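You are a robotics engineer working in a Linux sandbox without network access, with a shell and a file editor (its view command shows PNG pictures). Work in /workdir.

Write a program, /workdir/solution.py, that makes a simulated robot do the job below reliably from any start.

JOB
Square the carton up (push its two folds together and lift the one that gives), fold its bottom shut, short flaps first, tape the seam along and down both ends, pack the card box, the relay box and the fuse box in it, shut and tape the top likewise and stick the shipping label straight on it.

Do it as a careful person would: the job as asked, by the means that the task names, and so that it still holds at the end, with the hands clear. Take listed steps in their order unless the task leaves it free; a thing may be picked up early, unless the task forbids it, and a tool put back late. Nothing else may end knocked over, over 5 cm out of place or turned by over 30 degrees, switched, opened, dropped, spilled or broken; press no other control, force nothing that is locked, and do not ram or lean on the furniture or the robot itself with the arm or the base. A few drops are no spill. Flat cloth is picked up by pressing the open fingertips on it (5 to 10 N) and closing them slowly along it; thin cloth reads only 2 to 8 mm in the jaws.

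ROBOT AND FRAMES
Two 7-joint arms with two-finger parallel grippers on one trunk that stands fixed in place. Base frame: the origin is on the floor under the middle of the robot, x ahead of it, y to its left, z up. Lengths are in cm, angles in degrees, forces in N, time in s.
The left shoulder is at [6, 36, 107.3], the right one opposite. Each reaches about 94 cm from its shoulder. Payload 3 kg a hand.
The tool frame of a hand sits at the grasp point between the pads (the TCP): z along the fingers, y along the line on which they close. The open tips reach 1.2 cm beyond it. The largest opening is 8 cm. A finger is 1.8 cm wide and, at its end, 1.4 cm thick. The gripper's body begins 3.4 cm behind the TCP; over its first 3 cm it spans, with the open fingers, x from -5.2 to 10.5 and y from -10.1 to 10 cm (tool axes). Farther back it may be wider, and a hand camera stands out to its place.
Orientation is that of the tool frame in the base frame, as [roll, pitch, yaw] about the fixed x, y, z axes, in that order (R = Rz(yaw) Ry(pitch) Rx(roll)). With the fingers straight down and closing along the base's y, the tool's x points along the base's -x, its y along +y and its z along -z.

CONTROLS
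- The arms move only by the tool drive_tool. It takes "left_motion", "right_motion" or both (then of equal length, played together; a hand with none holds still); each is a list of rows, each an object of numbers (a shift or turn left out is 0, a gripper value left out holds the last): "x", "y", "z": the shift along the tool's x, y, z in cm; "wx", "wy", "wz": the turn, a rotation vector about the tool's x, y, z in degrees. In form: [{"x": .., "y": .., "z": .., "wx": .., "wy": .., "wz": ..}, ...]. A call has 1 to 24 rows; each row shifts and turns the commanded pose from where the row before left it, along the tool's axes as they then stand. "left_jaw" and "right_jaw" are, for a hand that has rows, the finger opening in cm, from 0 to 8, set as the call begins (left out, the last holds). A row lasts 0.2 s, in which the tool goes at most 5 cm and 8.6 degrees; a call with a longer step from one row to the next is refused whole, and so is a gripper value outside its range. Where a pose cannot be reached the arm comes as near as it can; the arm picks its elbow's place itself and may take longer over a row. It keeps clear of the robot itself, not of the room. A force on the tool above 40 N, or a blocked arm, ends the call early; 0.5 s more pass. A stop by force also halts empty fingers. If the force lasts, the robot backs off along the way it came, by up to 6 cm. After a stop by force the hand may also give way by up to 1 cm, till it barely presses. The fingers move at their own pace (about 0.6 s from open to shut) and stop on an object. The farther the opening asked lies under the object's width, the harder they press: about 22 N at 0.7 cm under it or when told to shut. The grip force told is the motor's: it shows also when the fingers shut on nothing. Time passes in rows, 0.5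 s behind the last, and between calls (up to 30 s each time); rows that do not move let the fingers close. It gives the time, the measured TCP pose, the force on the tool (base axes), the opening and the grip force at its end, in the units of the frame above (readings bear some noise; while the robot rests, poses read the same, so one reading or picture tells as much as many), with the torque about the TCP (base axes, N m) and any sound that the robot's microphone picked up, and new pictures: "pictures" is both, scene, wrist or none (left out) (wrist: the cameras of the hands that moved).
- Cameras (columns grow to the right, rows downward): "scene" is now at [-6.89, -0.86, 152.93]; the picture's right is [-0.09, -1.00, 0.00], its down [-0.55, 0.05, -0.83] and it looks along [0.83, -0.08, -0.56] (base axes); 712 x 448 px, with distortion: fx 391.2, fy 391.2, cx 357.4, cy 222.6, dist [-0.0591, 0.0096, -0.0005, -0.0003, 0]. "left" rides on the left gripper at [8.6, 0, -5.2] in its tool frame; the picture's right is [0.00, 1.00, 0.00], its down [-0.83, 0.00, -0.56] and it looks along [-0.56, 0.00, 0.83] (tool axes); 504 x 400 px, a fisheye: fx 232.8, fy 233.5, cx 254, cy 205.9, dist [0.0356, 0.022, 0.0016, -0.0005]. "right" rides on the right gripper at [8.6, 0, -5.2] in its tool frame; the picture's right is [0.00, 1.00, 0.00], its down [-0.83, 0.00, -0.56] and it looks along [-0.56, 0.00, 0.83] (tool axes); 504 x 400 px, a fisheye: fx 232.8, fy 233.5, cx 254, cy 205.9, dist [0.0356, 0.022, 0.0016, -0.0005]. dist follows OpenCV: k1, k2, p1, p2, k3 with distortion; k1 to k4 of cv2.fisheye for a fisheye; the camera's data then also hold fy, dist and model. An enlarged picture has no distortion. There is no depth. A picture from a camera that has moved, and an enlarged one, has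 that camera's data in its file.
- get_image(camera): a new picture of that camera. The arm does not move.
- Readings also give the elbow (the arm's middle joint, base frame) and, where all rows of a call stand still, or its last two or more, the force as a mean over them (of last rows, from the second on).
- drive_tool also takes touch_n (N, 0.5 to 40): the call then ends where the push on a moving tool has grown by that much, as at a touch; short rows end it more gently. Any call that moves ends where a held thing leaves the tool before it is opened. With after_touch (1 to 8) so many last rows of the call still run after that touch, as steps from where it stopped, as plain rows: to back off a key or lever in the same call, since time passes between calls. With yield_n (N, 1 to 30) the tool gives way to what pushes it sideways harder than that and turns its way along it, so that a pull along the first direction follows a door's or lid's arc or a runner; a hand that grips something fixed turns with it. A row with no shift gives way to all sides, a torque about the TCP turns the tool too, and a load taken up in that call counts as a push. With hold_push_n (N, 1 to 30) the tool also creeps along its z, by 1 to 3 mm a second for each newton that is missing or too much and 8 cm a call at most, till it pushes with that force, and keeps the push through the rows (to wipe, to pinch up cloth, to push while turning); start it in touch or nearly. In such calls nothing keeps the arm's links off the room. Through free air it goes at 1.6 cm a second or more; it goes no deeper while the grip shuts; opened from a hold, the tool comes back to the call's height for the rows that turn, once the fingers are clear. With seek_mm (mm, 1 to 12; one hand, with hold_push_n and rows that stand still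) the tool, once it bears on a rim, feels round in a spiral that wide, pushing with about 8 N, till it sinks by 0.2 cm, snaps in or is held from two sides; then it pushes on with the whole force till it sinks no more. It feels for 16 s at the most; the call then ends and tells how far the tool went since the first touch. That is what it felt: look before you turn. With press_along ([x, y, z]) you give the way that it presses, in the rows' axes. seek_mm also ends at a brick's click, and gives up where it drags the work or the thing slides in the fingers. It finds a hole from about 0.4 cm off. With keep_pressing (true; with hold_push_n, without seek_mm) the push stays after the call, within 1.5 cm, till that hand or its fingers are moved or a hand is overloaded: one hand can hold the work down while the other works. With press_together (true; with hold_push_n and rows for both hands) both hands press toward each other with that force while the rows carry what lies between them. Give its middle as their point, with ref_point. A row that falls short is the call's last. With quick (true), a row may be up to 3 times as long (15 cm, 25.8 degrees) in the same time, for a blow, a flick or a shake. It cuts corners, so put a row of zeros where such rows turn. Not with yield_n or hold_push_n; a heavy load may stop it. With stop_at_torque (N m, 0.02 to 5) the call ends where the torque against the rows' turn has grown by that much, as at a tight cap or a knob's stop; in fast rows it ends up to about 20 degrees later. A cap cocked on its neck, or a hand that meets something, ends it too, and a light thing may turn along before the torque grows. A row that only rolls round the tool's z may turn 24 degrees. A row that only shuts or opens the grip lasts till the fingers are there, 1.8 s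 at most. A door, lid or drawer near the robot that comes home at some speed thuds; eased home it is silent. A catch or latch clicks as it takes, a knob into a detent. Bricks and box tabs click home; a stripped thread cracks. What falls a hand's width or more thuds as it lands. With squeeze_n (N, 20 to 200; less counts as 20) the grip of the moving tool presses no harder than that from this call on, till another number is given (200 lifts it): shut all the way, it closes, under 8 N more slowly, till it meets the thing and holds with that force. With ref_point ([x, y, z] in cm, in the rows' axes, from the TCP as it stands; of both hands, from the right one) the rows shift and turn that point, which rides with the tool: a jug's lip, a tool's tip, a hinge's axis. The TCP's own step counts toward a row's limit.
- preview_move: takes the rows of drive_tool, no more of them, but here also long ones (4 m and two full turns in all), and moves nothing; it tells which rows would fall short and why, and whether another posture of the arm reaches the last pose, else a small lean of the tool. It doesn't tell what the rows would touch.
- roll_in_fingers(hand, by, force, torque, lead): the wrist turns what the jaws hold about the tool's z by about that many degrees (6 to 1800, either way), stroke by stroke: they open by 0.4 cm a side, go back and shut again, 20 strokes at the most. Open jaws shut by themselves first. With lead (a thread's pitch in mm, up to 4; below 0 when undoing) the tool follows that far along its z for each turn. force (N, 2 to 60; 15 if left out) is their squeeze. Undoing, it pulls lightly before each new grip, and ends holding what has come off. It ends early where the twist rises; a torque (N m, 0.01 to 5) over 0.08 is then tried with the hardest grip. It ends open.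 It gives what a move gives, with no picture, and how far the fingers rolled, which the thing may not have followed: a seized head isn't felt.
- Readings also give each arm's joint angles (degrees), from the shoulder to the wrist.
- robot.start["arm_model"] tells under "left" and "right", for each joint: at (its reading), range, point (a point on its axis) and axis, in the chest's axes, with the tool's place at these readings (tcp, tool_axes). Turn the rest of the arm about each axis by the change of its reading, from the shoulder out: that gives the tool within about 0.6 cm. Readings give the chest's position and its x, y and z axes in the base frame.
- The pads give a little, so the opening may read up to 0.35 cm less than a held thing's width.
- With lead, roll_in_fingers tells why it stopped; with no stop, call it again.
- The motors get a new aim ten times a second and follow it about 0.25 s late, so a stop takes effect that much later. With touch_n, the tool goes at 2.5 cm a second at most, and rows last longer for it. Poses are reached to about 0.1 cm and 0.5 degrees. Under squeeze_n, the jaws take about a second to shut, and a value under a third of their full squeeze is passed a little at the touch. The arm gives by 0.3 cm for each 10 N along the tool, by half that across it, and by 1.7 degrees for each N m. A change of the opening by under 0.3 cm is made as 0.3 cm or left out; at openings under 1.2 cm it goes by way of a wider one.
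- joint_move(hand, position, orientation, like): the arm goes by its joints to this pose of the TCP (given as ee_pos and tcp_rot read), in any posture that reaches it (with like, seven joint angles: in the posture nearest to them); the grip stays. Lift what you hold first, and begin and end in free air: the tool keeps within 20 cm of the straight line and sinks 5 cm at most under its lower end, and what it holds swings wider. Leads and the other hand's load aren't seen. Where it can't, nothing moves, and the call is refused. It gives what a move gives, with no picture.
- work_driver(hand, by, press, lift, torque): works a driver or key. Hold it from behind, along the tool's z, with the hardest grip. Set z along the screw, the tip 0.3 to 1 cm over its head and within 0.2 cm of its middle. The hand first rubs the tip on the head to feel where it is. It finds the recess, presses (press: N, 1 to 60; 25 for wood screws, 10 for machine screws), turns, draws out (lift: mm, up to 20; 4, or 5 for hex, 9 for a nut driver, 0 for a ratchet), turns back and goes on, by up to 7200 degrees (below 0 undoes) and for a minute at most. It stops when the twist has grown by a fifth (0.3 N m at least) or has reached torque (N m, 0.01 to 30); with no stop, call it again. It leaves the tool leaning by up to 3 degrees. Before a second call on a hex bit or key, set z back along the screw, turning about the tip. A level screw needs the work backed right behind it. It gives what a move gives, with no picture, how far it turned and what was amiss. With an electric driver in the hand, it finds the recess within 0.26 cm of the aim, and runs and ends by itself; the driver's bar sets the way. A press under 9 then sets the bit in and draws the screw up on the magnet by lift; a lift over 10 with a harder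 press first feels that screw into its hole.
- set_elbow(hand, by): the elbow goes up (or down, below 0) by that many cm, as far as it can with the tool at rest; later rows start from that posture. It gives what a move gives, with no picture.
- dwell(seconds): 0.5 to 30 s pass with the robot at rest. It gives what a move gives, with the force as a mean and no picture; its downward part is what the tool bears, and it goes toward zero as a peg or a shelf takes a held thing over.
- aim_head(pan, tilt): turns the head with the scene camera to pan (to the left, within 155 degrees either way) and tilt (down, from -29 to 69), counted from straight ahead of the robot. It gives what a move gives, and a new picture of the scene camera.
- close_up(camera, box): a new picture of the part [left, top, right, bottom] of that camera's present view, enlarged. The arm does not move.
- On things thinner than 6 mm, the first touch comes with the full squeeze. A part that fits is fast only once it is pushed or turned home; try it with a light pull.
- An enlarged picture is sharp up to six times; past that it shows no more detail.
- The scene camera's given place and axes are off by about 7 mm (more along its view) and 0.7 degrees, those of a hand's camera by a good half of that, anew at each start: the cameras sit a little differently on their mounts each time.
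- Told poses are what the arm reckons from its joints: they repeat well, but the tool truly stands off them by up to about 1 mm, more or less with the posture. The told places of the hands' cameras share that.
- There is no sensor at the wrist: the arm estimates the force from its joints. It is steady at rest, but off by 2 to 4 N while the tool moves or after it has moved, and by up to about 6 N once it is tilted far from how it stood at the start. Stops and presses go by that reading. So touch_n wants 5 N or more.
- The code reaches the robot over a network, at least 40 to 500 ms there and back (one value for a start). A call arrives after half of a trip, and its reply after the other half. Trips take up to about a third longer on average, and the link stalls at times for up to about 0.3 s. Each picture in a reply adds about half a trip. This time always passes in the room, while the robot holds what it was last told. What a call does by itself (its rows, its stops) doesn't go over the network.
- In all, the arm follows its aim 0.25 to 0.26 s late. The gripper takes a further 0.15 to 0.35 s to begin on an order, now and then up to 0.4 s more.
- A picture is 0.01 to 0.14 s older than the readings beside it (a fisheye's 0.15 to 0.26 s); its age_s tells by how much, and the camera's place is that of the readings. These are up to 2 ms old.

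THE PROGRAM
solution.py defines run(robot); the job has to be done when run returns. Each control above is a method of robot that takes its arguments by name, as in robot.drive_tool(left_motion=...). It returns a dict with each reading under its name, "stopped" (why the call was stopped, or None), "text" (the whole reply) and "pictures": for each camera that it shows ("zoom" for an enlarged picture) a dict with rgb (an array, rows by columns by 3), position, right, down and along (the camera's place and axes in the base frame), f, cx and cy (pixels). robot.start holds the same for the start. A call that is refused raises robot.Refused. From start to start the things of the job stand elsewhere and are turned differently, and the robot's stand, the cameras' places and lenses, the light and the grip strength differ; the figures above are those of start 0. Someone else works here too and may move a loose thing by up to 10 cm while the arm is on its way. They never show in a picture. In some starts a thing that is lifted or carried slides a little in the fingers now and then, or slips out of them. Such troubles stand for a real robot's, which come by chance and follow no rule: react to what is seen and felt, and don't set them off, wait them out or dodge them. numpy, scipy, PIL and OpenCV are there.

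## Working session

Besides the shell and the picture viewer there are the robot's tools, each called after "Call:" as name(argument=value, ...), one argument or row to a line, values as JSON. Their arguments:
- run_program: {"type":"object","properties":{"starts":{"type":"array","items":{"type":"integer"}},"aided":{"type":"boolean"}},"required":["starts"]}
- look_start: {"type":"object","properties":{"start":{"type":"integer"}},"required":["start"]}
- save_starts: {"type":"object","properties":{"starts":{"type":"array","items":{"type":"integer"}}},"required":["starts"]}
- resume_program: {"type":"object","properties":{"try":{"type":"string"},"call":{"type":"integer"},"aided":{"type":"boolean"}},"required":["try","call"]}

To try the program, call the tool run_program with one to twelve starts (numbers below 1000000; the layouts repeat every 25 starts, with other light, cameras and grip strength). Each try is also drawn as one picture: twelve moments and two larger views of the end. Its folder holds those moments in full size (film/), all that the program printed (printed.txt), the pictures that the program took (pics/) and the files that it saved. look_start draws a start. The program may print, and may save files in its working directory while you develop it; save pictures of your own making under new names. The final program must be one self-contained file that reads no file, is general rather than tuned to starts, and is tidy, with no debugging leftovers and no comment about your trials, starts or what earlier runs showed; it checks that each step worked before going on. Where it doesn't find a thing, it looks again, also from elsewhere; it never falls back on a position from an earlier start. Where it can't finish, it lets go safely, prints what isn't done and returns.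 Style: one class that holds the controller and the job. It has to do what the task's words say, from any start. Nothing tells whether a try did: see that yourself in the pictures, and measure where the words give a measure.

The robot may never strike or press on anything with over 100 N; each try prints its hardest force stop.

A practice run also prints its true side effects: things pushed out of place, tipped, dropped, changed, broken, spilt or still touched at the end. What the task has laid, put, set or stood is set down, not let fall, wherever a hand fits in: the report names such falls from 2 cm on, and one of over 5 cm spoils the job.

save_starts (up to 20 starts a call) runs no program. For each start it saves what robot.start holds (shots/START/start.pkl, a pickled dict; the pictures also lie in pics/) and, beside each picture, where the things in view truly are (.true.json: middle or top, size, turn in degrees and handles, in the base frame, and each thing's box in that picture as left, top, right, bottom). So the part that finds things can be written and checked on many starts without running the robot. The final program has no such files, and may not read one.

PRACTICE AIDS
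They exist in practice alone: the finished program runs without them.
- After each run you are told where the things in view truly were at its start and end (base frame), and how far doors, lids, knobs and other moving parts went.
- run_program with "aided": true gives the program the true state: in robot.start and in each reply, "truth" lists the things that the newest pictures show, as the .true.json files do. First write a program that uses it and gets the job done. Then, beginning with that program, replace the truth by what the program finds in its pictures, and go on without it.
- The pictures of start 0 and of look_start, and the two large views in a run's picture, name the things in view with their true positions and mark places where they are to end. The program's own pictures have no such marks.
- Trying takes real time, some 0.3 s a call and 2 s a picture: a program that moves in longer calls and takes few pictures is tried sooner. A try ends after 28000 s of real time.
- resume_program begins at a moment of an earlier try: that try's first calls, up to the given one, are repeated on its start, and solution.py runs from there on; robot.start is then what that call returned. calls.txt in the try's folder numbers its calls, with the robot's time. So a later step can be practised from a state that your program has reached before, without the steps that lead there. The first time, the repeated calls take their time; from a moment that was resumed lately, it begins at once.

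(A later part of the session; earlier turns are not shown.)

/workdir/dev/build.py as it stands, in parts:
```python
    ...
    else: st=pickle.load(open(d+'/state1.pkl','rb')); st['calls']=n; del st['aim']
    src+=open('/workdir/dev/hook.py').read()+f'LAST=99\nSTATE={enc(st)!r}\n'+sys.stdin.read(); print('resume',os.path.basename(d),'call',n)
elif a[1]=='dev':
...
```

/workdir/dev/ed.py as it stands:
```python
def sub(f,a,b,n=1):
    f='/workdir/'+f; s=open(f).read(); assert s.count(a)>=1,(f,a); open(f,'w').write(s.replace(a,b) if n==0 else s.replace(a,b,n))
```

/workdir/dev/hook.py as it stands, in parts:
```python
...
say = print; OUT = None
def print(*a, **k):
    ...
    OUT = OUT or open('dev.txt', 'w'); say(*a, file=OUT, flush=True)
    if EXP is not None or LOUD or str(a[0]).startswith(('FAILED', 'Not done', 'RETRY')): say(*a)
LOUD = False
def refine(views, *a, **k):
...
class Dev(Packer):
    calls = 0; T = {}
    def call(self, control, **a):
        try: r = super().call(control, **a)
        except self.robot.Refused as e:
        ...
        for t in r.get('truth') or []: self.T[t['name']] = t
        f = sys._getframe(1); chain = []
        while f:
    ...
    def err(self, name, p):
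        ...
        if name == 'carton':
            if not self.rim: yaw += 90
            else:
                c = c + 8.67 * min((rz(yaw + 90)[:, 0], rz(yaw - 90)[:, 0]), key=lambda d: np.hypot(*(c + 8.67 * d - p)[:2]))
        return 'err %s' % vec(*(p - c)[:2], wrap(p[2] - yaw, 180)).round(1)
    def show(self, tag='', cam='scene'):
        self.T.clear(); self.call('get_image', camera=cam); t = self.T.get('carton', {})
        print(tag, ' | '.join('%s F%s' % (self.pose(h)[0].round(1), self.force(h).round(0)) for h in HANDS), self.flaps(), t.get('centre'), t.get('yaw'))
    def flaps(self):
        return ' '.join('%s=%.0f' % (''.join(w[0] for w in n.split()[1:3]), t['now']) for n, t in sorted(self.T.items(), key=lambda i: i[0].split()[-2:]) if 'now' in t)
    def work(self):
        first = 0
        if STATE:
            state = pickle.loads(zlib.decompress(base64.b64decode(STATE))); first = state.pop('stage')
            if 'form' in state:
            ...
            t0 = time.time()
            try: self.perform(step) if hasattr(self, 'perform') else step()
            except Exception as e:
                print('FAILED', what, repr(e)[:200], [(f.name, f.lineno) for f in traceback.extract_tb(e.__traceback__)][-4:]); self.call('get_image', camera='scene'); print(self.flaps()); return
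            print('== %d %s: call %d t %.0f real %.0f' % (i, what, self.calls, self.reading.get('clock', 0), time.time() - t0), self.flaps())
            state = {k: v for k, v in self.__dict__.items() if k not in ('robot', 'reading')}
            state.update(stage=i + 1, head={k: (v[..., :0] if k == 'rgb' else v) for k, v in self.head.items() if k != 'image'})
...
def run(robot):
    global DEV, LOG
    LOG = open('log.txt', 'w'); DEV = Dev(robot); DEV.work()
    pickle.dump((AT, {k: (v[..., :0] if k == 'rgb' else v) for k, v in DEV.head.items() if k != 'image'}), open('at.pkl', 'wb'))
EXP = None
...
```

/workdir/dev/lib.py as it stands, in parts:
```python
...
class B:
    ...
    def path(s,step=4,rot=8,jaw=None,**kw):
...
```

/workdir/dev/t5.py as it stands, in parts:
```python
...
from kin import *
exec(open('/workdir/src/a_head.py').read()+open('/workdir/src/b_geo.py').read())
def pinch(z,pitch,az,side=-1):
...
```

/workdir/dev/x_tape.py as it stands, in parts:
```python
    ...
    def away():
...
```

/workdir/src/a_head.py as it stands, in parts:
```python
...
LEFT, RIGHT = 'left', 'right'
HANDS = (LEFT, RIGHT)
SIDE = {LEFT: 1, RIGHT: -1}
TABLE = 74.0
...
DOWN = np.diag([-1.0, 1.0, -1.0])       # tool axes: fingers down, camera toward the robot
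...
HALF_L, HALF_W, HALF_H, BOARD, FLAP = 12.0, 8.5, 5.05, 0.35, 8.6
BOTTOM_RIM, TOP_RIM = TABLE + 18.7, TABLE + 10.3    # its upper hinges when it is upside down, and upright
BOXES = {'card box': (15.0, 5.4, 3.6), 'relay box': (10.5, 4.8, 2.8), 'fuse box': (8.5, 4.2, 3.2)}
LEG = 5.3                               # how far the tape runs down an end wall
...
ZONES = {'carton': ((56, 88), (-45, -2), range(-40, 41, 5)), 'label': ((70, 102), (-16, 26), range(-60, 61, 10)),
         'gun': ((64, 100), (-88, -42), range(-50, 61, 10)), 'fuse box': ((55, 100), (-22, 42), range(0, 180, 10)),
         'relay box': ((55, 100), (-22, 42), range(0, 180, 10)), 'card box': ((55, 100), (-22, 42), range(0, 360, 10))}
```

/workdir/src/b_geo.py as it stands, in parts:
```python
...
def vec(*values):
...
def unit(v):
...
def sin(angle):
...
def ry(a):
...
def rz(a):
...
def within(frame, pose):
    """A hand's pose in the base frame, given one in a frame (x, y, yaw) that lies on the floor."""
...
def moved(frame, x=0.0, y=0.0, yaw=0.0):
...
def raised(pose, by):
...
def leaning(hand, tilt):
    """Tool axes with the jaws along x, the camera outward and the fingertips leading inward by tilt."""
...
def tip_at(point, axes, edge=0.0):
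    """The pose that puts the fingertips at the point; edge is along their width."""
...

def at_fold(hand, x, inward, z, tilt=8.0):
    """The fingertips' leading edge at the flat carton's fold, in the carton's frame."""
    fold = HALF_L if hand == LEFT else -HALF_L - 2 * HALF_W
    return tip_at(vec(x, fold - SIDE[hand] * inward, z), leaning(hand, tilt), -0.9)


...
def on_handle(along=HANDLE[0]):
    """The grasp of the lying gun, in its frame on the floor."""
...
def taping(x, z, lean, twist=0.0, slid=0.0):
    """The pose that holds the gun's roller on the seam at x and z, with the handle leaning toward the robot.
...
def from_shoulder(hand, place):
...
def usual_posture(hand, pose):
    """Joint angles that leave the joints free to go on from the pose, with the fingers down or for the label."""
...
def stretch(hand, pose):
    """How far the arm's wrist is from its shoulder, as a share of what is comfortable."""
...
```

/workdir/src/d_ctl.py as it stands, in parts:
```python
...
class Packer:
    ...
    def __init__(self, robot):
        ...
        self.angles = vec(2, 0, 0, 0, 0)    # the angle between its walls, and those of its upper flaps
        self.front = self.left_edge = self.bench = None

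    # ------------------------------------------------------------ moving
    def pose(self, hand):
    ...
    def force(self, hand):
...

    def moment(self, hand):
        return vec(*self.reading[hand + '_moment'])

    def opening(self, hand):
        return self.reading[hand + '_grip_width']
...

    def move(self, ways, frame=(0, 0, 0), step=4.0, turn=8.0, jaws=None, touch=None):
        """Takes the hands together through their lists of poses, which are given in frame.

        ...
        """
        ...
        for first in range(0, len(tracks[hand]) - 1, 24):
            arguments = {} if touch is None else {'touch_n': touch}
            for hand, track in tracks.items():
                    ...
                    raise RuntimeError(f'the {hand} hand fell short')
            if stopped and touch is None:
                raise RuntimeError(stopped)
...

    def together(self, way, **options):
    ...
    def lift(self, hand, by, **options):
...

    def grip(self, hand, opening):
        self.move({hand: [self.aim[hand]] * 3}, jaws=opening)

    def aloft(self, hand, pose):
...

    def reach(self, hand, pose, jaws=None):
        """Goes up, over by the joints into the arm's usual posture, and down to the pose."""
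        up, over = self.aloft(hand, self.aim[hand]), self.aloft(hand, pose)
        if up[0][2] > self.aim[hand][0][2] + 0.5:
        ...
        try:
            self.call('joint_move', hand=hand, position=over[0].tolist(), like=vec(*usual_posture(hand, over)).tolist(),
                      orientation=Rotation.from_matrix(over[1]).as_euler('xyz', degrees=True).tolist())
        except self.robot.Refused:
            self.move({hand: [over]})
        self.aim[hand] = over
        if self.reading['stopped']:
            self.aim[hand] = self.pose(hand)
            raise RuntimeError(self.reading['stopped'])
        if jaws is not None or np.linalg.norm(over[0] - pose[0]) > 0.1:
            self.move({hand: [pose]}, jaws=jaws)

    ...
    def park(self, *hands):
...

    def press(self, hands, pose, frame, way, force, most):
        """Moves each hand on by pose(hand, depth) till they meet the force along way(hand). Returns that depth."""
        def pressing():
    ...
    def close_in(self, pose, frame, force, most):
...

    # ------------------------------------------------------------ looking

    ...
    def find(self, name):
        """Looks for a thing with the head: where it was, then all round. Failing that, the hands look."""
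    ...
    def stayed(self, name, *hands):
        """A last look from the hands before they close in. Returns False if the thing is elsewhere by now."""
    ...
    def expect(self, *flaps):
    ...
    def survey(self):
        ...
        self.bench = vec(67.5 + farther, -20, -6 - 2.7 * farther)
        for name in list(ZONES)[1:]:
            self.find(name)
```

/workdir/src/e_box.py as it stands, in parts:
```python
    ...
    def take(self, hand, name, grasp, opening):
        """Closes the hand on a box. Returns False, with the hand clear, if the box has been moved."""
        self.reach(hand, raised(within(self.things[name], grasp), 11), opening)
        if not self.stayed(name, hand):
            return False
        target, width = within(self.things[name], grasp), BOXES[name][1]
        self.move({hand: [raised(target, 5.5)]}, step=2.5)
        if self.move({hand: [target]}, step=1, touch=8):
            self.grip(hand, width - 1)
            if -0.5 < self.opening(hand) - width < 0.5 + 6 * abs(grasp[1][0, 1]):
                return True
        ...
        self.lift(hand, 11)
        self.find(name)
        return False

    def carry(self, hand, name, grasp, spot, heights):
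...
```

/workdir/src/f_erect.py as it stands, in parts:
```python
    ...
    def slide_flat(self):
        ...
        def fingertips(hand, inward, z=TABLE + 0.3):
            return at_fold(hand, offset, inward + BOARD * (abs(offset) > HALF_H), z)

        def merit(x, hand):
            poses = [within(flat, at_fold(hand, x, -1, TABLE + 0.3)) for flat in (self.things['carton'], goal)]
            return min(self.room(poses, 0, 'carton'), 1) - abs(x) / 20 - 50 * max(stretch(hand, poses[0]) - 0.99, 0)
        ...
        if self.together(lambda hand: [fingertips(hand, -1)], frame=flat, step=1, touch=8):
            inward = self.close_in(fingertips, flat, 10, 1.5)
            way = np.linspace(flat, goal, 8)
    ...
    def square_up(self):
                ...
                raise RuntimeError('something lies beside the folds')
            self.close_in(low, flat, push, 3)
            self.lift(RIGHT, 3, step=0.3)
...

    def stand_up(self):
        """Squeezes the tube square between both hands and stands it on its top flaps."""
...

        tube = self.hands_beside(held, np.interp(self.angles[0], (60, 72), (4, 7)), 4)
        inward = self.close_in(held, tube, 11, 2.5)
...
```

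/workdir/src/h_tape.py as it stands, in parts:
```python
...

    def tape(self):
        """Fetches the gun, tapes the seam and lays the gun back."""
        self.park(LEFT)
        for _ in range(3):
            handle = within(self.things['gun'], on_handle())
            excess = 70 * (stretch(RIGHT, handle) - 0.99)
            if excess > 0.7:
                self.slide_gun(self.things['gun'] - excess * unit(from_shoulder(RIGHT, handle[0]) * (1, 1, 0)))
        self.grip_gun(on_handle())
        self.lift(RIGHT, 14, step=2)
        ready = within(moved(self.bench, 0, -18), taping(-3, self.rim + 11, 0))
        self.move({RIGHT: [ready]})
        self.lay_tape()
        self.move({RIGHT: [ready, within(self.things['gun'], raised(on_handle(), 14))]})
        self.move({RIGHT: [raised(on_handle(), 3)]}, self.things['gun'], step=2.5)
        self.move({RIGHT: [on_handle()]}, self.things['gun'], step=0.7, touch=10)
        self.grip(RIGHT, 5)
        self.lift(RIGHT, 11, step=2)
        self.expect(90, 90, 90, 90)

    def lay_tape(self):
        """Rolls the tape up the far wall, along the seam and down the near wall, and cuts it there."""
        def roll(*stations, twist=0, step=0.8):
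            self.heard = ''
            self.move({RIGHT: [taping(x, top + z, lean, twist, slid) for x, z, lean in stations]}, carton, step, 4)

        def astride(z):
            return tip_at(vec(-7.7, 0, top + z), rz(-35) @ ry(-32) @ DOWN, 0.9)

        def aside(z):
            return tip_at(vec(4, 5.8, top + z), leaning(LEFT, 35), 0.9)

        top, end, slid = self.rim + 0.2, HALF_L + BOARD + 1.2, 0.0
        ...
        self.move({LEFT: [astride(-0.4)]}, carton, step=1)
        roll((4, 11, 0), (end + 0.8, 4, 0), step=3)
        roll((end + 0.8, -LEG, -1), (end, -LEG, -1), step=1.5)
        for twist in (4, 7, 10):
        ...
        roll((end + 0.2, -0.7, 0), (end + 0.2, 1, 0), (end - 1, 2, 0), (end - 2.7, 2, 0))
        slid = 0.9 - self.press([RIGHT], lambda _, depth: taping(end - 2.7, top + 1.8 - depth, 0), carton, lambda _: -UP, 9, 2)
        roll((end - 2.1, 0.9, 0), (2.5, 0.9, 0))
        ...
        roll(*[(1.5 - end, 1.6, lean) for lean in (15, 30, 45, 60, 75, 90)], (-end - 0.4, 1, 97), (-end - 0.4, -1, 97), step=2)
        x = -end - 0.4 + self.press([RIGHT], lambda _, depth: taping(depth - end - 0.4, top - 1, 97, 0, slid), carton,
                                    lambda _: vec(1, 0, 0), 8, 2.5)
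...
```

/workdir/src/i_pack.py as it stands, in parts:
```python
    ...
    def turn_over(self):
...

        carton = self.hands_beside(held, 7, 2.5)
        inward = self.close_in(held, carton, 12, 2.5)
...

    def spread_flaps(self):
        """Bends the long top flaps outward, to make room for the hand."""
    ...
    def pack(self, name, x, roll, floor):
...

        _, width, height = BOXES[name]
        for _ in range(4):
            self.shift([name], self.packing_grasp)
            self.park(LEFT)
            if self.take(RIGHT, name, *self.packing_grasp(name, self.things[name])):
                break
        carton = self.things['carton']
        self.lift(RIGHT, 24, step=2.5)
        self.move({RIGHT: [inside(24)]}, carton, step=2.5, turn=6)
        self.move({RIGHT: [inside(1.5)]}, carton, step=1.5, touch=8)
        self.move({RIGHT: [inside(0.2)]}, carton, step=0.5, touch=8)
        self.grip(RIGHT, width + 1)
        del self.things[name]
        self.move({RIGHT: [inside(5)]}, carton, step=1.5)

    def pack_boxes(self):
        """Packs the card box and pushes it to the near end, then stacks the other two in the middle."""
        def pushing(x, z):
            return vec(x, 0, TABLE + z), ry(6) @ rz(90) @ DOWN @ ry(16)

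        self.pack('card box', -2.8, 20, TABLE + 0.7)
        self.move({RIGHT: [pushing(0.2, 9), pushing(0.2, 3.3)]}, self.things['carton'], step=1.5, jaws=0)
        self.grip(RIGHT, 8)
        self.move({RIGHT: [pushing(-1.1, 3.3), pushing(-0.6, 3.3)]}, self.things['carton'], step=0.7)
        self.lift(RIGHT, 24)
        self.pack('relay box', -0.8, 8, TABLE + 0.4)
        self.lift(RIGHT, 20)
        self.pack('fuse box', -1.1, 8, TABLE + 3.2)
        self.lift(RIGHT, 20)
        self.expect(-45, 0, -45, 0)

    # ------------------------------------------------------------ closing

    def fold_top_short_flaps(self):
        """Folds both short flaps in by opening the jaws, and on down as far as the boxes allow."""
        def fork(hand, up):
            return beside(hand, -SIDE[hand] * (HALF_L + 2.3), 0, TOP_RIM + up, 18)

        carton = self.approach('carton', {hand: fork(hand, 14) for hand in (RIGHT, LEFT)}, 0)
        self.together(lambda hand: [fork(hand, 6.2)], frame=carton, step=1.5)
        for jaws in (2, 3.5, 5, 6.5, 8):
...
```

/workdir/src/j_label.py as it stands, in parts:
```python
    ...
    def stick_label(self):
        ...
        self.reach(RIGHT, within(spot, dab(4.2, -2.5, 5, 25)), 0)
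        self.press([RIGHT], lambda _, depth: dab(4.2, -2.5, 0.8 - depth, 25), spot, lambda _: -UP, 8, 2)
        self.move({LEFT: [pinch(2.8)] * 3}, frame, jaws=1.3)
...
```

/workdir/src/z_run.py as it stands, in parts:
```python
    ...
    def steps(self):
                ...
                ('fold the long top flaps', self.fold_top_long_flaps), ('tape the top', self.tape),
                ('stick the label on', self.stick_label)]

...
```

View /workdir/pics/s.png

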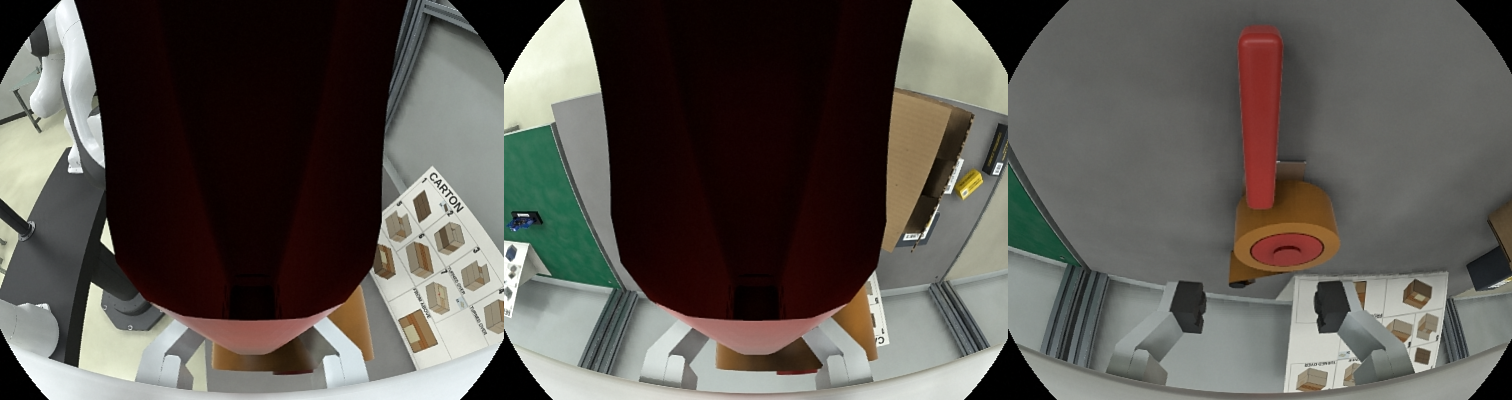

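```bash
cd /workdir && cp -r src dev/src_078 && python3 - <<'EOF'
import sys; sys.path.insert(0,'dev')
from ed import sub
# ---- controller
sub('src/d_ctl.py', """        self.front = self.left_edge = self.bench = None
""", """        self.rest = {}                  # each hand's force reading before it began to press
        self.front = self.left_edge = self.bench = self.gun_home = None
""")
sub('src/d_ctl.py', """    def moment(self, hand):
        return vec(*self.reading[hand + '_moment'])

""", "")
sub('src/d_ctl.py', """    def call(self, control""", """    def holds(self, hand):
        return self.reading[hand + '_finger_force'] > 5 and self.opening(hand) > 1

    def call(self, control""")
sub('src/d_ctl.py', "step=4.0, turn=8.0, jaws=None, touch=None):", "step=4.0, turn=8.0, jaws=None, touch=None, **extras):")
sub('src/d_ctl.py', "arguments = {} if touch is None else {'touch_n': touch}", "arguments = dict(extras, touch_n=touch) if touch else dict(extras)")
sub('src/d_ctl.py', "if stopped and touch is None:", "if stopped and not (touch and 'force' in stopped):")
sub('src/d_ctl.py', """    def grip(self, hand, opening):
        self.move({hand: [self.aim[hand]] * 3}, jaws=opening)
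""", """    def grip(self, hand, opening, force=200):
        self.move({hand: [self.aim[hand]] * 5}, jaws=opening, squeeze_n=force)
""")
sub('src/d_ctl.py', """        try:
            self.call('joint_move', hand=hand, position=over[0].tolist(), like=vec(*usual_posture(hand, over)).tolist(),
                      orientation=Rotation.from_matrix(over[1]).as_euler('xyz', degrees=True).tolist())
        except self.robot.Refused:
            self.move({hand: [over]})
        self.aim[hand] = over
        if self.reading['stopped']:
            self.aim[hand] = self.pose(hand)
            raise RuntimeError(self.reading['stopped'])
""", """        if not self.swing(hand, over):
            self.swing(hand, ((self.aim[hand][0] + over[0]) / 2, over[1]))
            if not self.swing(hand, over):
                self.move({hand: [over]})
""")
sub('src/d_ctl.py', """    def reach(self, hand, pose, jaws=None):
        \"\"\"Goes up, over by the joints into the arm's usual posture, and down to the pose.\"\"\"
""", """    def swing(self, hand, pose):
        \"\"\"Goes to the pose by the joints, into the arm's usual posture. Returns False if the arm finds no way.\"\"\"
        try:
            self.call('joint_move', hand=hand, position=pose[0].tolist(), like=vec(*usual_posture(hand, pose)).tolist(),
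                      orientation=Rotation.from_matrix(pose[1]).as_euler('xyz', degrees=True).tolist())
        except self.robot.Refused:
            return False
        if self.reading['stopped']:
            self.aim[hand] = self.pose(hand)
            raise RuntimeError(self.reading['stopped'])
        self.aim[hand] = pose
        return True

    def reach(self, hand, pose, jaws=None):
        \"\"\"Goes up, over and down to the pose.\"\"\"
""")
s=open('src/d_ctl.py').read(); a=s.index('    def press('); b=s.index('    # ------------------------------------------------------------ looking')
s=s[:a]+'''    def pressing(self, ways, frame):
        """The mean force with which the hands press along their ways, which are given in frame."""
        return np.mean([(self.rest[hand] - self.force(hand)) @ rz(frame[2]) @ way for hand, way in ways.items()])

    def press(self, ways, pose, frame, force, most, depth=0.0):
        """Moves the hands on by pose(hand, depth) till they press along their ways with the force. Returns that depth."""
        if not depth:
            self.rest = {hand: self.force(hand) for hand in ways}
        while depth < most:
            self.move({hand: [pose(hand, depth)] for hand in ways}, frame, step=0.6)
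            missing = force - self.pressing(ways, frame)
            if missing < 1:
                return depth
            depth += np.clip(missing / 25, 0.1, 0.6)
        raise RuntimeError('the carton is not where it was seen')

    def let_go(self):
        """Sets down what the hands still hold and takes them clear."""
        self.aim = {hand: self.pose(hand) for hand in HANDS}
        if (self.force(LEFT) - self.force(RIGHT))[1] > 14:
            self.together(lambda hand: [raised(self.aim[hand], -12)], step=1, touch=8)
        for hand in filter(self.holds, HANDS):
            self.lift(hand, TABLE - self.aim[hand][0][2], step=1, touch=8)
            self.grip(hand, min(self.opening(hand) + 1.5, 8))
        self.together(lambda hand: [(self.aim[hand][0] - 5 * self.aim[hand][1][:, 2], self.aim[hand][1])], step=1, touch=15)
        self.park()

'''+s[b:]
s=s.replace("""            self.find(name)
""" if False else """        for name in list(ZONES)[1:]:
            self.find(name)
""","""        for name in list(ZONES)[1:]:
            self.find(name)
        self.gun_home = self.things['gun']
""")
open('src/d_ctl.py','w').write(s)
sub('src/a_head.py', """UP = np""", """INWARD = {LEFT: np.array([0, -1, 0]), RIGHT: np.array([0, 1, 0])}
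UP = np""")
sub('src/b_geo.py', '''def at_fold(hand, x, inward, z, tilt=8.0):
    """The fingertips' leading edge at the flat carton's fold, in the carton's frame."""
    fold = HALF_L if hand == LEFT else -HALF_L - 2 * HALF_W
    return tip_at(vec(x, fold - SIDE[hand] * inward, z), leaning(hand, tilt), -0.9)
''', '''def at_fold(hand, x, inward, z, tilt=8.0, roll=0.0):
    """The fingertips' leading edge at the flat carton's fold, in the carton's frame. roll lifts the hand's far end."""
    fold = HALF_L if hand == LEFT else -HALF_L - 2 * HALF_W
    return tip_at(vec(x, fold - SIDE[hand] * inward, z + 1.4 * sin(roll)), ry(-roll) @ leaning(hand, tilt), -0.9)
''')
# ---- boxes
sub('src/e_box.py', """        self.reach(hand, raised(within(self.things[name], grasp), 11), opening)
        if not self.stayed(name, hand):
            return False
        target, width = within(self.things[name], grasp), BOXES[name][1]
        self.move({hand: [raised(target, 5.5)]}, step=2.5)
        if self.move({hand: [target]}, step=1, touch=8):
            self.grip(hand, width - 1)
""", """        self.reach(hand, raised(within(self.things[name], grasp), 6.5), opening)
        if not self.stayed(name, hand):
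            return False
        target, width = within(self.things[name], grasp), BOXES[name][1]
        if self.move({hand: [raised(target, 4), target]}, step=1, touch=8):
            self.grip(hand, width - 1, 20)
""")
# ---- erecting
sub('src/f_erect.py', "return at_fold(hand, offset, inward + BOARD * (abs(offset) > HALF_H), z)", "return at_fold(hand, offset, inward + BOARD * (abs(offset) > HALF_H), z, roll=15)")
sub('src/f_erect.py', "poses = [within(flat, at_fold(hand, x, -1, TABLE + 0.3)) for flat in (self.things['carton'], goal)]",
 "pose = at_fold(hand, x, -1, TABLE + 0.3, roll=15)\n            poses = [within(flat, pose) for flat in np.linspace(self.things['carton'], goal, 4)]")
sub('src/f_erect.py', "self.close_in(fingertips, flat, 10, 1.5)", "self.press(INWARD, fingertips, flat, 10, 1.5)")
sub('src/f_erect.py', "self.close_in(low, flat, push, 3)", "self.press(INWARD, low, flat, push, 3)")
sub('src/f_erect.py', '''    def stand_up(self):''', '''    def hoist(self, held, frame):
        """Clamps the carton between the hands and lifts it off the table. Returns how far in they press."""
        inward = max(self.press(INWARD, held, frame, 12, 2.5), 0.6)
        self.together(lambda hand: [held(hand, inward), raised(held(hand, inward), 4)], frame=frame, step=1)
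        return self.press(INWARD, lambda hand, depth: raised(held(hand, depth), 4), frame, 12, inward + 1.2, inward)

    def set_down(self, held, inward, frame):
        """Lowers the clamped carton till the hands are at held(hand, inward), and takes them away."""
        if self.pressing(INWARD, frame) < 4:
            raise RuntimeError('the carton has left the hands')
        self.together(lambda hand: [raised(held(hand, inward), 2)], frame=frame, step=2)
        self.together(lambda hand: [held(hand, inward)], frame=frame, step=0.4)
        self.together(lambda hand: [held(hand, -3)], frame=frame, step=0.7)
        self.together(lambda hand: [raised(held(hand, -7.5), 21)], frame=frame)

    def stand_up(self):''')
s=open('src/f_erect.py').read(); a=s.index("        tube = self.hands_beside(held")
s=s[:a]+'''        if not self.rim:
            inward = self.hoist(held, self.hands_beside(held, np.interp(self.angles[0], (60, 72), (4, 7)), 4))
            goal = vec(min(self.front + 12.8, 70.5) + 2.35, self.bench[1], 0)
            self.together(lambda hand: [held(hand, inward, TABLE + 22, roll, 0) for roll in range(-90, 1, 15)],
                          frame=goal, step=2, turn=6)
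            self.set_down(lambda hand, depth: held(hand, depth, TABLE + 13.5, 0, 0), inward, goal)
            self.things['carton'], self.rim, self.angles[0] = moved(goal, -2.35, 0, 90), BOTTOM_RIM, 90
        self.find('carton')

'''
open('src/f_erect.py','w').write(s)
s=open('src/i_pack.py').read(); a=s.index("        carton = self.hands_beside(held, 7"); b=s.index("    def spread_flaps")
s=s[:a]+'''        if self.rim == BOTTOM_RIM:
            carton = self.hands_beside(held, 7, 2.5)
            inward = self.hoist(held, carton)
            self.together(lambda hand: [held(hand, inward, z=TABLE + 21)], frame=carton, step=2)
            self.together(lambda hand: [held(hand, inward, -2.5, TABLE + 22, roll) for roll in range(-180, 1, 15)],
                          frame=self.bench, step=2, turn=6)
            self.set_down(lambda hand, depth: held(hand, depth, -2.5, TABLE + 7, 0), inward, self.bench)
            self.things['carton'], self.rim, self.angles = self.bench, TOP_RIM, vec(90, 0, 0, 0, 0)
        self.find('carton')

'''+s[b:]
a=s.index("        _, width, height = BOXES[name]\n        for _ in range(4)"); b=s.index("    # ------------------------------------------------------------ closing")
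s=s[:a]+'''        _, width, height = BOXES[name]
        for _ in range(4):
            self.shift([name], self.packing_grasp)
            self.park(LEFT)
            grasp, opening = self.packing_grasp(name, self.things[name])
            if self.take(RIGHT, name, grasp, opening):
                break
        else:
            raise RuntimeError(f'the {name} does not come into the hand')
        carton = self.things['carton']
        self.move({RIGHT: [raised(self.aim[RIGHT], 24), within(carton, inside(24))]}, step=2.5, turn=6)
        if self.move({RIGHT: [inside(1.5)]}, carton, step=1.5, touch=8):
            self.move({RIGHT: [inside(0.2)]}, carton, step=0.5, touch=8)
        if self.aim[RIGHT][0][2] > inside(2.5)[0][2]:
            self.move({RIGHT: [inside(24)]}, carton, step=2)
            self.carry(RIGHT, name, grasp, self.things[name], (24,))
            self.find('carton')
            raise RuntimeError(f'the {name} catches on something')
        self.grip(RIGHT, width + 1)
        del self.things[name]
        self.move({RIGHT: [inside(5)]}, carton, step=1.5)

    def pack_boxes(self):
        """Packs the card box and pushes it to the near end, then stacks the other two in the middle."""
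        def pushing(x, z):
            return vec(x, 0, TABLE + z), ry(6) @ rz(90) @ DOWN @ ry(16)

        if 'card box' in self.things:
            self.pack('card box', -2.8, 20, TABLE + 0.7)
            self.move({RIGHT: [pushing(0.2, 9), pushing(0.2, 3.3)]}, self.things['carton'], step=1.5, jaws=0)
            self.grip(RIGHT, 8)
            self.move({RIGHT: [pushing(-1.1, 3.3), pushing(-0.6, 3.3)]}, self.things['carton'], step=0.7)
            self.lift(RIGHT, 24)
        for name, x, floor in (('relay box', -0.8, 0.4), ('fuse box', -1.1, 3.2)):
            if name in self.things:
                self.pack(name, x, 8, TABLE + floor)
                self.lift(RIGHT, 20)
        self.expect(-45, 0, -45, 0)

'''+s[b:]
open('src/i_pack.py','w').write(s)
# ---- taping
s=open('src/h_tape.py').read(); a=s.index("    def tape(self):"); b=s.index("    def lay_tape(self):")
s=s[:a]+'''    def tape(self):
        """Fetches the gun, tapes the seam and lays the gun back."""
        self.park(LEFT)
        for _ in range(3):
            handle = within(self.things['gun'], on_handle())
            excess = 70 * (stretch(RIGHT, handle) - 0.99)
            if excess > 0.7:
                self.slide_gun(self.things['gun'] - excess * unit(from_shoulder(RIGHT, handle[0]) * (1, 1, 0)))
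        self.grip_gun(on_handle())
        try:
            self.lay_tape()
        finally:
            if self.holds(RIGHT):
                self.lay_gun_back()
        self.expect(90, 90, 90, 90)

    def gun_ready(self):
        return within(moved(self.bench, 0, -18), taping(-3, self.rim + 11, 0))

    def lay_gun_back(self):
        """Draws the gun off the carton sideways, which parts the tape, and lays it where it was."""
        (place, axes), gun, bench = self.aim[RIGHT], self.things['gun'], rz(self.bench[2])
        if place[1] > self.bench[1] - 12:
            off = vec(math.copysign(2.5, place[0] - self.bench[0]), 0, 1)
            self.move({RIGHT: [(place + bench @ off, axes), (place + bench @ (off - (0, 17, 0)), axes)]}, step=1.5)
            self.move({RIGHT: [self.gun_ready()]}, step=3, turn=5)
        self.move({RIGHT: [raised(on_handle(), 14), raised(on_handle(), 3)]}, gun, step=3)
        self.move({RIGHT: [on_handle()]}, gun, step=0.7, touch=10)
        self.grip(RIGHT, 5)
        self.lift(RIGHT, 11, step=2)

'''+s[b:]
s=s.replace("and down the near wall, and cuts it there.", "and down the near wall.")
s=s.replace("""        roll((4, 11, 0), (end + 0.8, 4, 0), step=3)
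""","""        self.move({RIGHT: [raised(self.aim[RIGHT], 14), self.gun_ready()]}, step=3)
        roll((4, 11, 0), (end + 0.8, 4, 0), step=3)
""")
s=s.replace("self.press([RIGHT], lambda _, depth: taping(end - 2.7, top + 1.8 - depth, 0), carton, lambda _: -UP, 9, 2)", "self.press({RIGHT: -UP}, lambda _, depth: taping(end - 2.7, top + 1.8 - depth, 0), carton, 9, 2)")
a=s.index("        x = -end - 0.4 + self.press")
s=s[:a]+'''        x = -end - 0.4 + self.press({RIGHT: vec(1, 0, 0)}, lambda _, depth: taping(depth - end - 0.4, top - 1, 97, 0, slid),
                                    carton, 8, 2.5)
        roll((x, -LEG, 97), step=0.5)

'''
open('src/h_tape.py','w').write(s)
sub('src/j_label.py', "self.press([RIGHT], lambda _, depth: dab(4.2, -2.5, 0.8 - depth, 25), spot, lambda _: -UP, 8, 2)", "self.press({RIGHT: -UP}, lambda _, depth: dab(4.2, -2.5, 0.8 - depth, 25), spot, 8, 2)")
sub('src/z_run.py', '''    def work(self):
        for what, step in self.steps():
            step()
''', '''    def perform(self, step):
        """Does a step, and starts it again with the hands clear if it goes wrong. Returns whether it is done."""
        for _ in range(3):
            try:
                step()
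                return True
            except (RuntimeError, self.robot.Refused) as trouble:
                print(f'Trouble: {trouble}')
            try:
                self.let_go()
            except (RuntimeError, self.robot.Refused) as trouble:
                print(f'The hands are not clear: {trouble}')
        return False

    def work(self):
        steps = self.steps()
        while steps and self.perform(steps[0][1]):
            del steps[0]
        print('Not done: ' + ', '.join(what for what, _ in steps) if steps else 'The job is done.')
''')
# ---- hook
sub('dev/hook.py', "startswith(('FAILED', 'Not done', 'RETRY'))", "startswith(('FAILED', 'Not done', 'Trouble', 'The ', 'SLID'))")
sub('dev/hook.py', """    def call(self, control, **a):
        try:""", """    held = {}
    def moment(self, hand): return vec(*self.reading[hand + '_moment'])
    def let_go(self):
        e = sys.exc_info()[2] or None
        self.call('get_image', camera='scene'); print('   at trouble', self.flaps()); super().let_go()
    def watch(self, r):
        for h in HANDS:
            if not self.holds(h): self.held.pop(h, None); continue
            p, R = self.pose(h)
            for t in r.get('truth') or []:
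                if t['name'] in (*BOXES, 'red tape gun') and np.linalg.norm(vec(*t['centre']) - p) < (10 if 'gun' in t['name'] else 5.5):
                    rel = (vec(*t['centre']) - p) @ R; old = self.held.setdefault(h, rel)
                    if np.linalg.norm(rel - old) > 0.45: print('   slid #%d' % self.calls, t['name'], (rel - old).round(1), [f.name + str(f.lineno) for f in traceback.extract_stack()[-6:-3]]); self.held[h] = rel
    def call(self, control, **a):
        if WATCH and control == 'drive_tool' and (any(self.holds(h) for h in HANDS) or a.get('squeeze_n') == 20) and sys._getframe(2).f_code.co_name != 'press': a['pictures'] = 'scene'
        try:""")
sub('dev/hook.py', "        f = sys._getframe(1); chain = []", "        if control == 'drive_tool': self.watch(r)\n        f = sys._getframe(1); chain = []")
sub('dev/hook.py', "LOUD = False", "LOUD = False; WATCH = True")
sub('dev/hook.py', "            try: self.perform(step) if hasattr(self, 'perform') else step()\n", """            def traced(step=step):
                try: step()
                except RuntimeError as e:
                    print('   raised #%d' % self.calls, [(f.name, f.lineno) for f in traceback.extract_tb(e.__traceback__)][-5:]); raise
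            try:
                if EXP is not None: step()
                elif not self.perform(traced): raise RuntimeError('given up')
""")
sub('dev/hook.py', "    LOG = open('log.txt', 'w'); DEV = Dev(robot); DEV.work()", "    LOG = open('log.txt', 'w'); DEV = Dev(robot); DEV.work(); say('end at stage', DEV.__dict__.get('done'))")
sub('dev/hook.py', "            state = {k: v for k, v in self.__dict__.items()", "            self.done = i + 1; state = {k: v for k, v in self.__dict__.items()")
EOF
cat src/h_tape.py | sed -n 1,95p; grep -n "close_in\|moment" src/*.py; dev/build.py dev
```

```text
    # ------------------------------------------------------------ taping

    def grip_gun(self, grasp):
        gun = self.approach('gun', {RIGHT: (grasp[0] + (-4, 0, 11), grasp[1])}, 5)
        self.move({RIGHT: [raised(grasp, 4)]}, gun, step=2)
        if self.move({RIGHT: [grasp]}, gun, step=1, touch=10):
            self.grip(RIGHT, 0)
        if abs(self.opening(RIGHT) - 2.2) > 0.4:
            raise RuntimeError('the gun is not in the hand')

    def slide_gun(self, goal):
        self.grip_gun(on_handle(-10))
        self.move({RIGHT: [on_handle(-10)]}, goal, step=0.7)
        self.things['gun'] = goal
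        self.grip(RIGHT, 5)
        self.lift(RIGHT, 11, step=2)

    def tape(self):
        """Fetches the gun, tapes the seam and lays the gun back."""
        self.park(LEFT)
        for _ in range(3):
            handle = within(self.things['gun'], on_handle())
            excess = 70 * (stretch(RIGHT, handle) - 0.99)
            if excess > 0.7:
                self.slide_gun(self.things['gun'] - excess * unit(from_shoulder(RIGHT, handle[0]) * (1, 1, 0)))
        self.grip_gun(on_handle())
        try:
            self.lay_tape()
        finally:
            if self.holds(RIGHT):
                self.lay_gun_back()
        self.expect(90, 90, 90, 90)

    def gun_ready(self):
        return within(moved(self.bench, 0, -18), taping(-3, self.rim + 11, 0))

    def lay_gun_back(self):
        """Draws the gun off the carton sideways, which parts the tape, and lays it where it was."""
        (place, axes), gun, bench = self.aim[RIGHT], self.things['gun'], rz(self.bench[2])
        if place[1] > self.bench[1] - 12:
            off = vec(math.copysign(2.5, place[0] - self.bench[0]), 0, 1)
            self.move({RIGHT: [(place + bench @ off, axes), (place + bench @ (off - (0, 17, 0)), axes)]}, step=1.5)
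            self.move({RIGHT: [self.gun_ready()]}, step=3, turn=5)
        self.move({RIGHT: [raised(on_handle(), 14), raised(on_handle(), 3)]}, gun, step=3)
        self.move({RIGHT: [on_handle()]}, gun, step=0.7, touch=10)
        self.grip(RIGHT, 5)
        self.lift(RIGHT, 11, step=2)

    def lay_tape(self):
        """Rolls the tape up the far wall, along the seam and down the near wall."""
        def roll(*stations, twist=0, step=0.8):
            self.heard = ''
            self.move({RIGHT: [taping(x, top + z, lean, twist, slid) for x, z, lean in stations]}, carton, step, 4)

        def astride(z):
            return tip_at(vec(-7.7, 0, top + z), rz(-35) @ ry(-32) @ DOWN, 0.9)

        def aside(z):
            return tip_at(vec(4, 5.8, top + z), leaning(LEFT, 35), 0.9)

        top, end, slid = self.rim + 0.2, HALF_L + BOARD + 1.2, 0.0
        self.reach(LEFT, within(self.things['carton'], astride(9)), 8)
        self.settle('carton', [self.look(LEFT)], self.things['carton'])
        carton = self.things['carton']
        self.move({LEFT: [astride(-0.4)]}, carton, step=1)
        self.move({RIGHT: [raised(self.aim[RIGHT], 14), self.gun_ready()]}, step=3)
        roll((4, 11, 0), (end + 0.8, 4, 0), step=3)
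        roll((end + 0.8, -LEG, -1), (end, -LEG, -1), step=1.5)
        for twist in (4, 7, 10):
            roll((end, -LEG, -1), twist=twist)
            roll((end, -0.7, -1), twist=twist, step=0.5)
            if 'rip' in self.heard:
                break
        else:
            raise RuntimeError('the tape does not take')
        roll((end + 0.2, -0.7, 0), (end + 0.2, 1, 0), (end - 1, 2, 0), (end - 2.7, 2, 0))
        slid = 0.9 - self.press({RIGHT: -UP}, lambda _, depth: taping(end - 2.7, top + 1.8 - depth, 0), carton, 9, 2)
        roll((end - 2.1, 0.9, 0), (2.5, 0.9, 0))
        self.move({LEFT: [astride(4), (vec(-7, 12, top + 8), rz(-55) @ ry(-32) @ DOWN), aside(5)]}, carton)
        self.move({LEFT: [aside(-0.5)]}, carton, step=1, jaws=6)
        roll((-4, 0.9, 0), (2 - end, 0.9, 10))
        roll(*[(1.5 - end, 1.6, lean) for lean in (15, 30, 45, 60, 75, 90)], (-end - 0.4, 1, 97), (-end - 0.4, -1, 97), step=2)
        x = -end - 0.4 + self.press({RIGHT: vec(1, 0, 0)}, lambda _, depth: taping(depth - end - 0.4, top - 1, 97, 0, slid),
                                    carton, 8, 2.5)
        roll((x, -LEG, 97), step=0.5)

1513 lines
```

```bash
cd /workdir && python3 - <<'EOF'
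import sys; sys.path.insert(0,'dev')
from ed import sub
sub('src/h_tape.py', '''    def tape(self):''', '''    def slide_gun_home(self):
        if np.hypot(*(self.things['gun'] - self.gun_home)[:2]) > 2:
            self.slide_gun(self.gun_home)
            self.find('gun')

    def tape(self):''')
sub('src/z_run.py', "('stick the label on', self.stick_label)]", "('stick the label on', self.stick_label), ('put the gun in its place', self.slide_gun_home)]")
EOF
dev/build.py dev
```

```text
1518 lines
```

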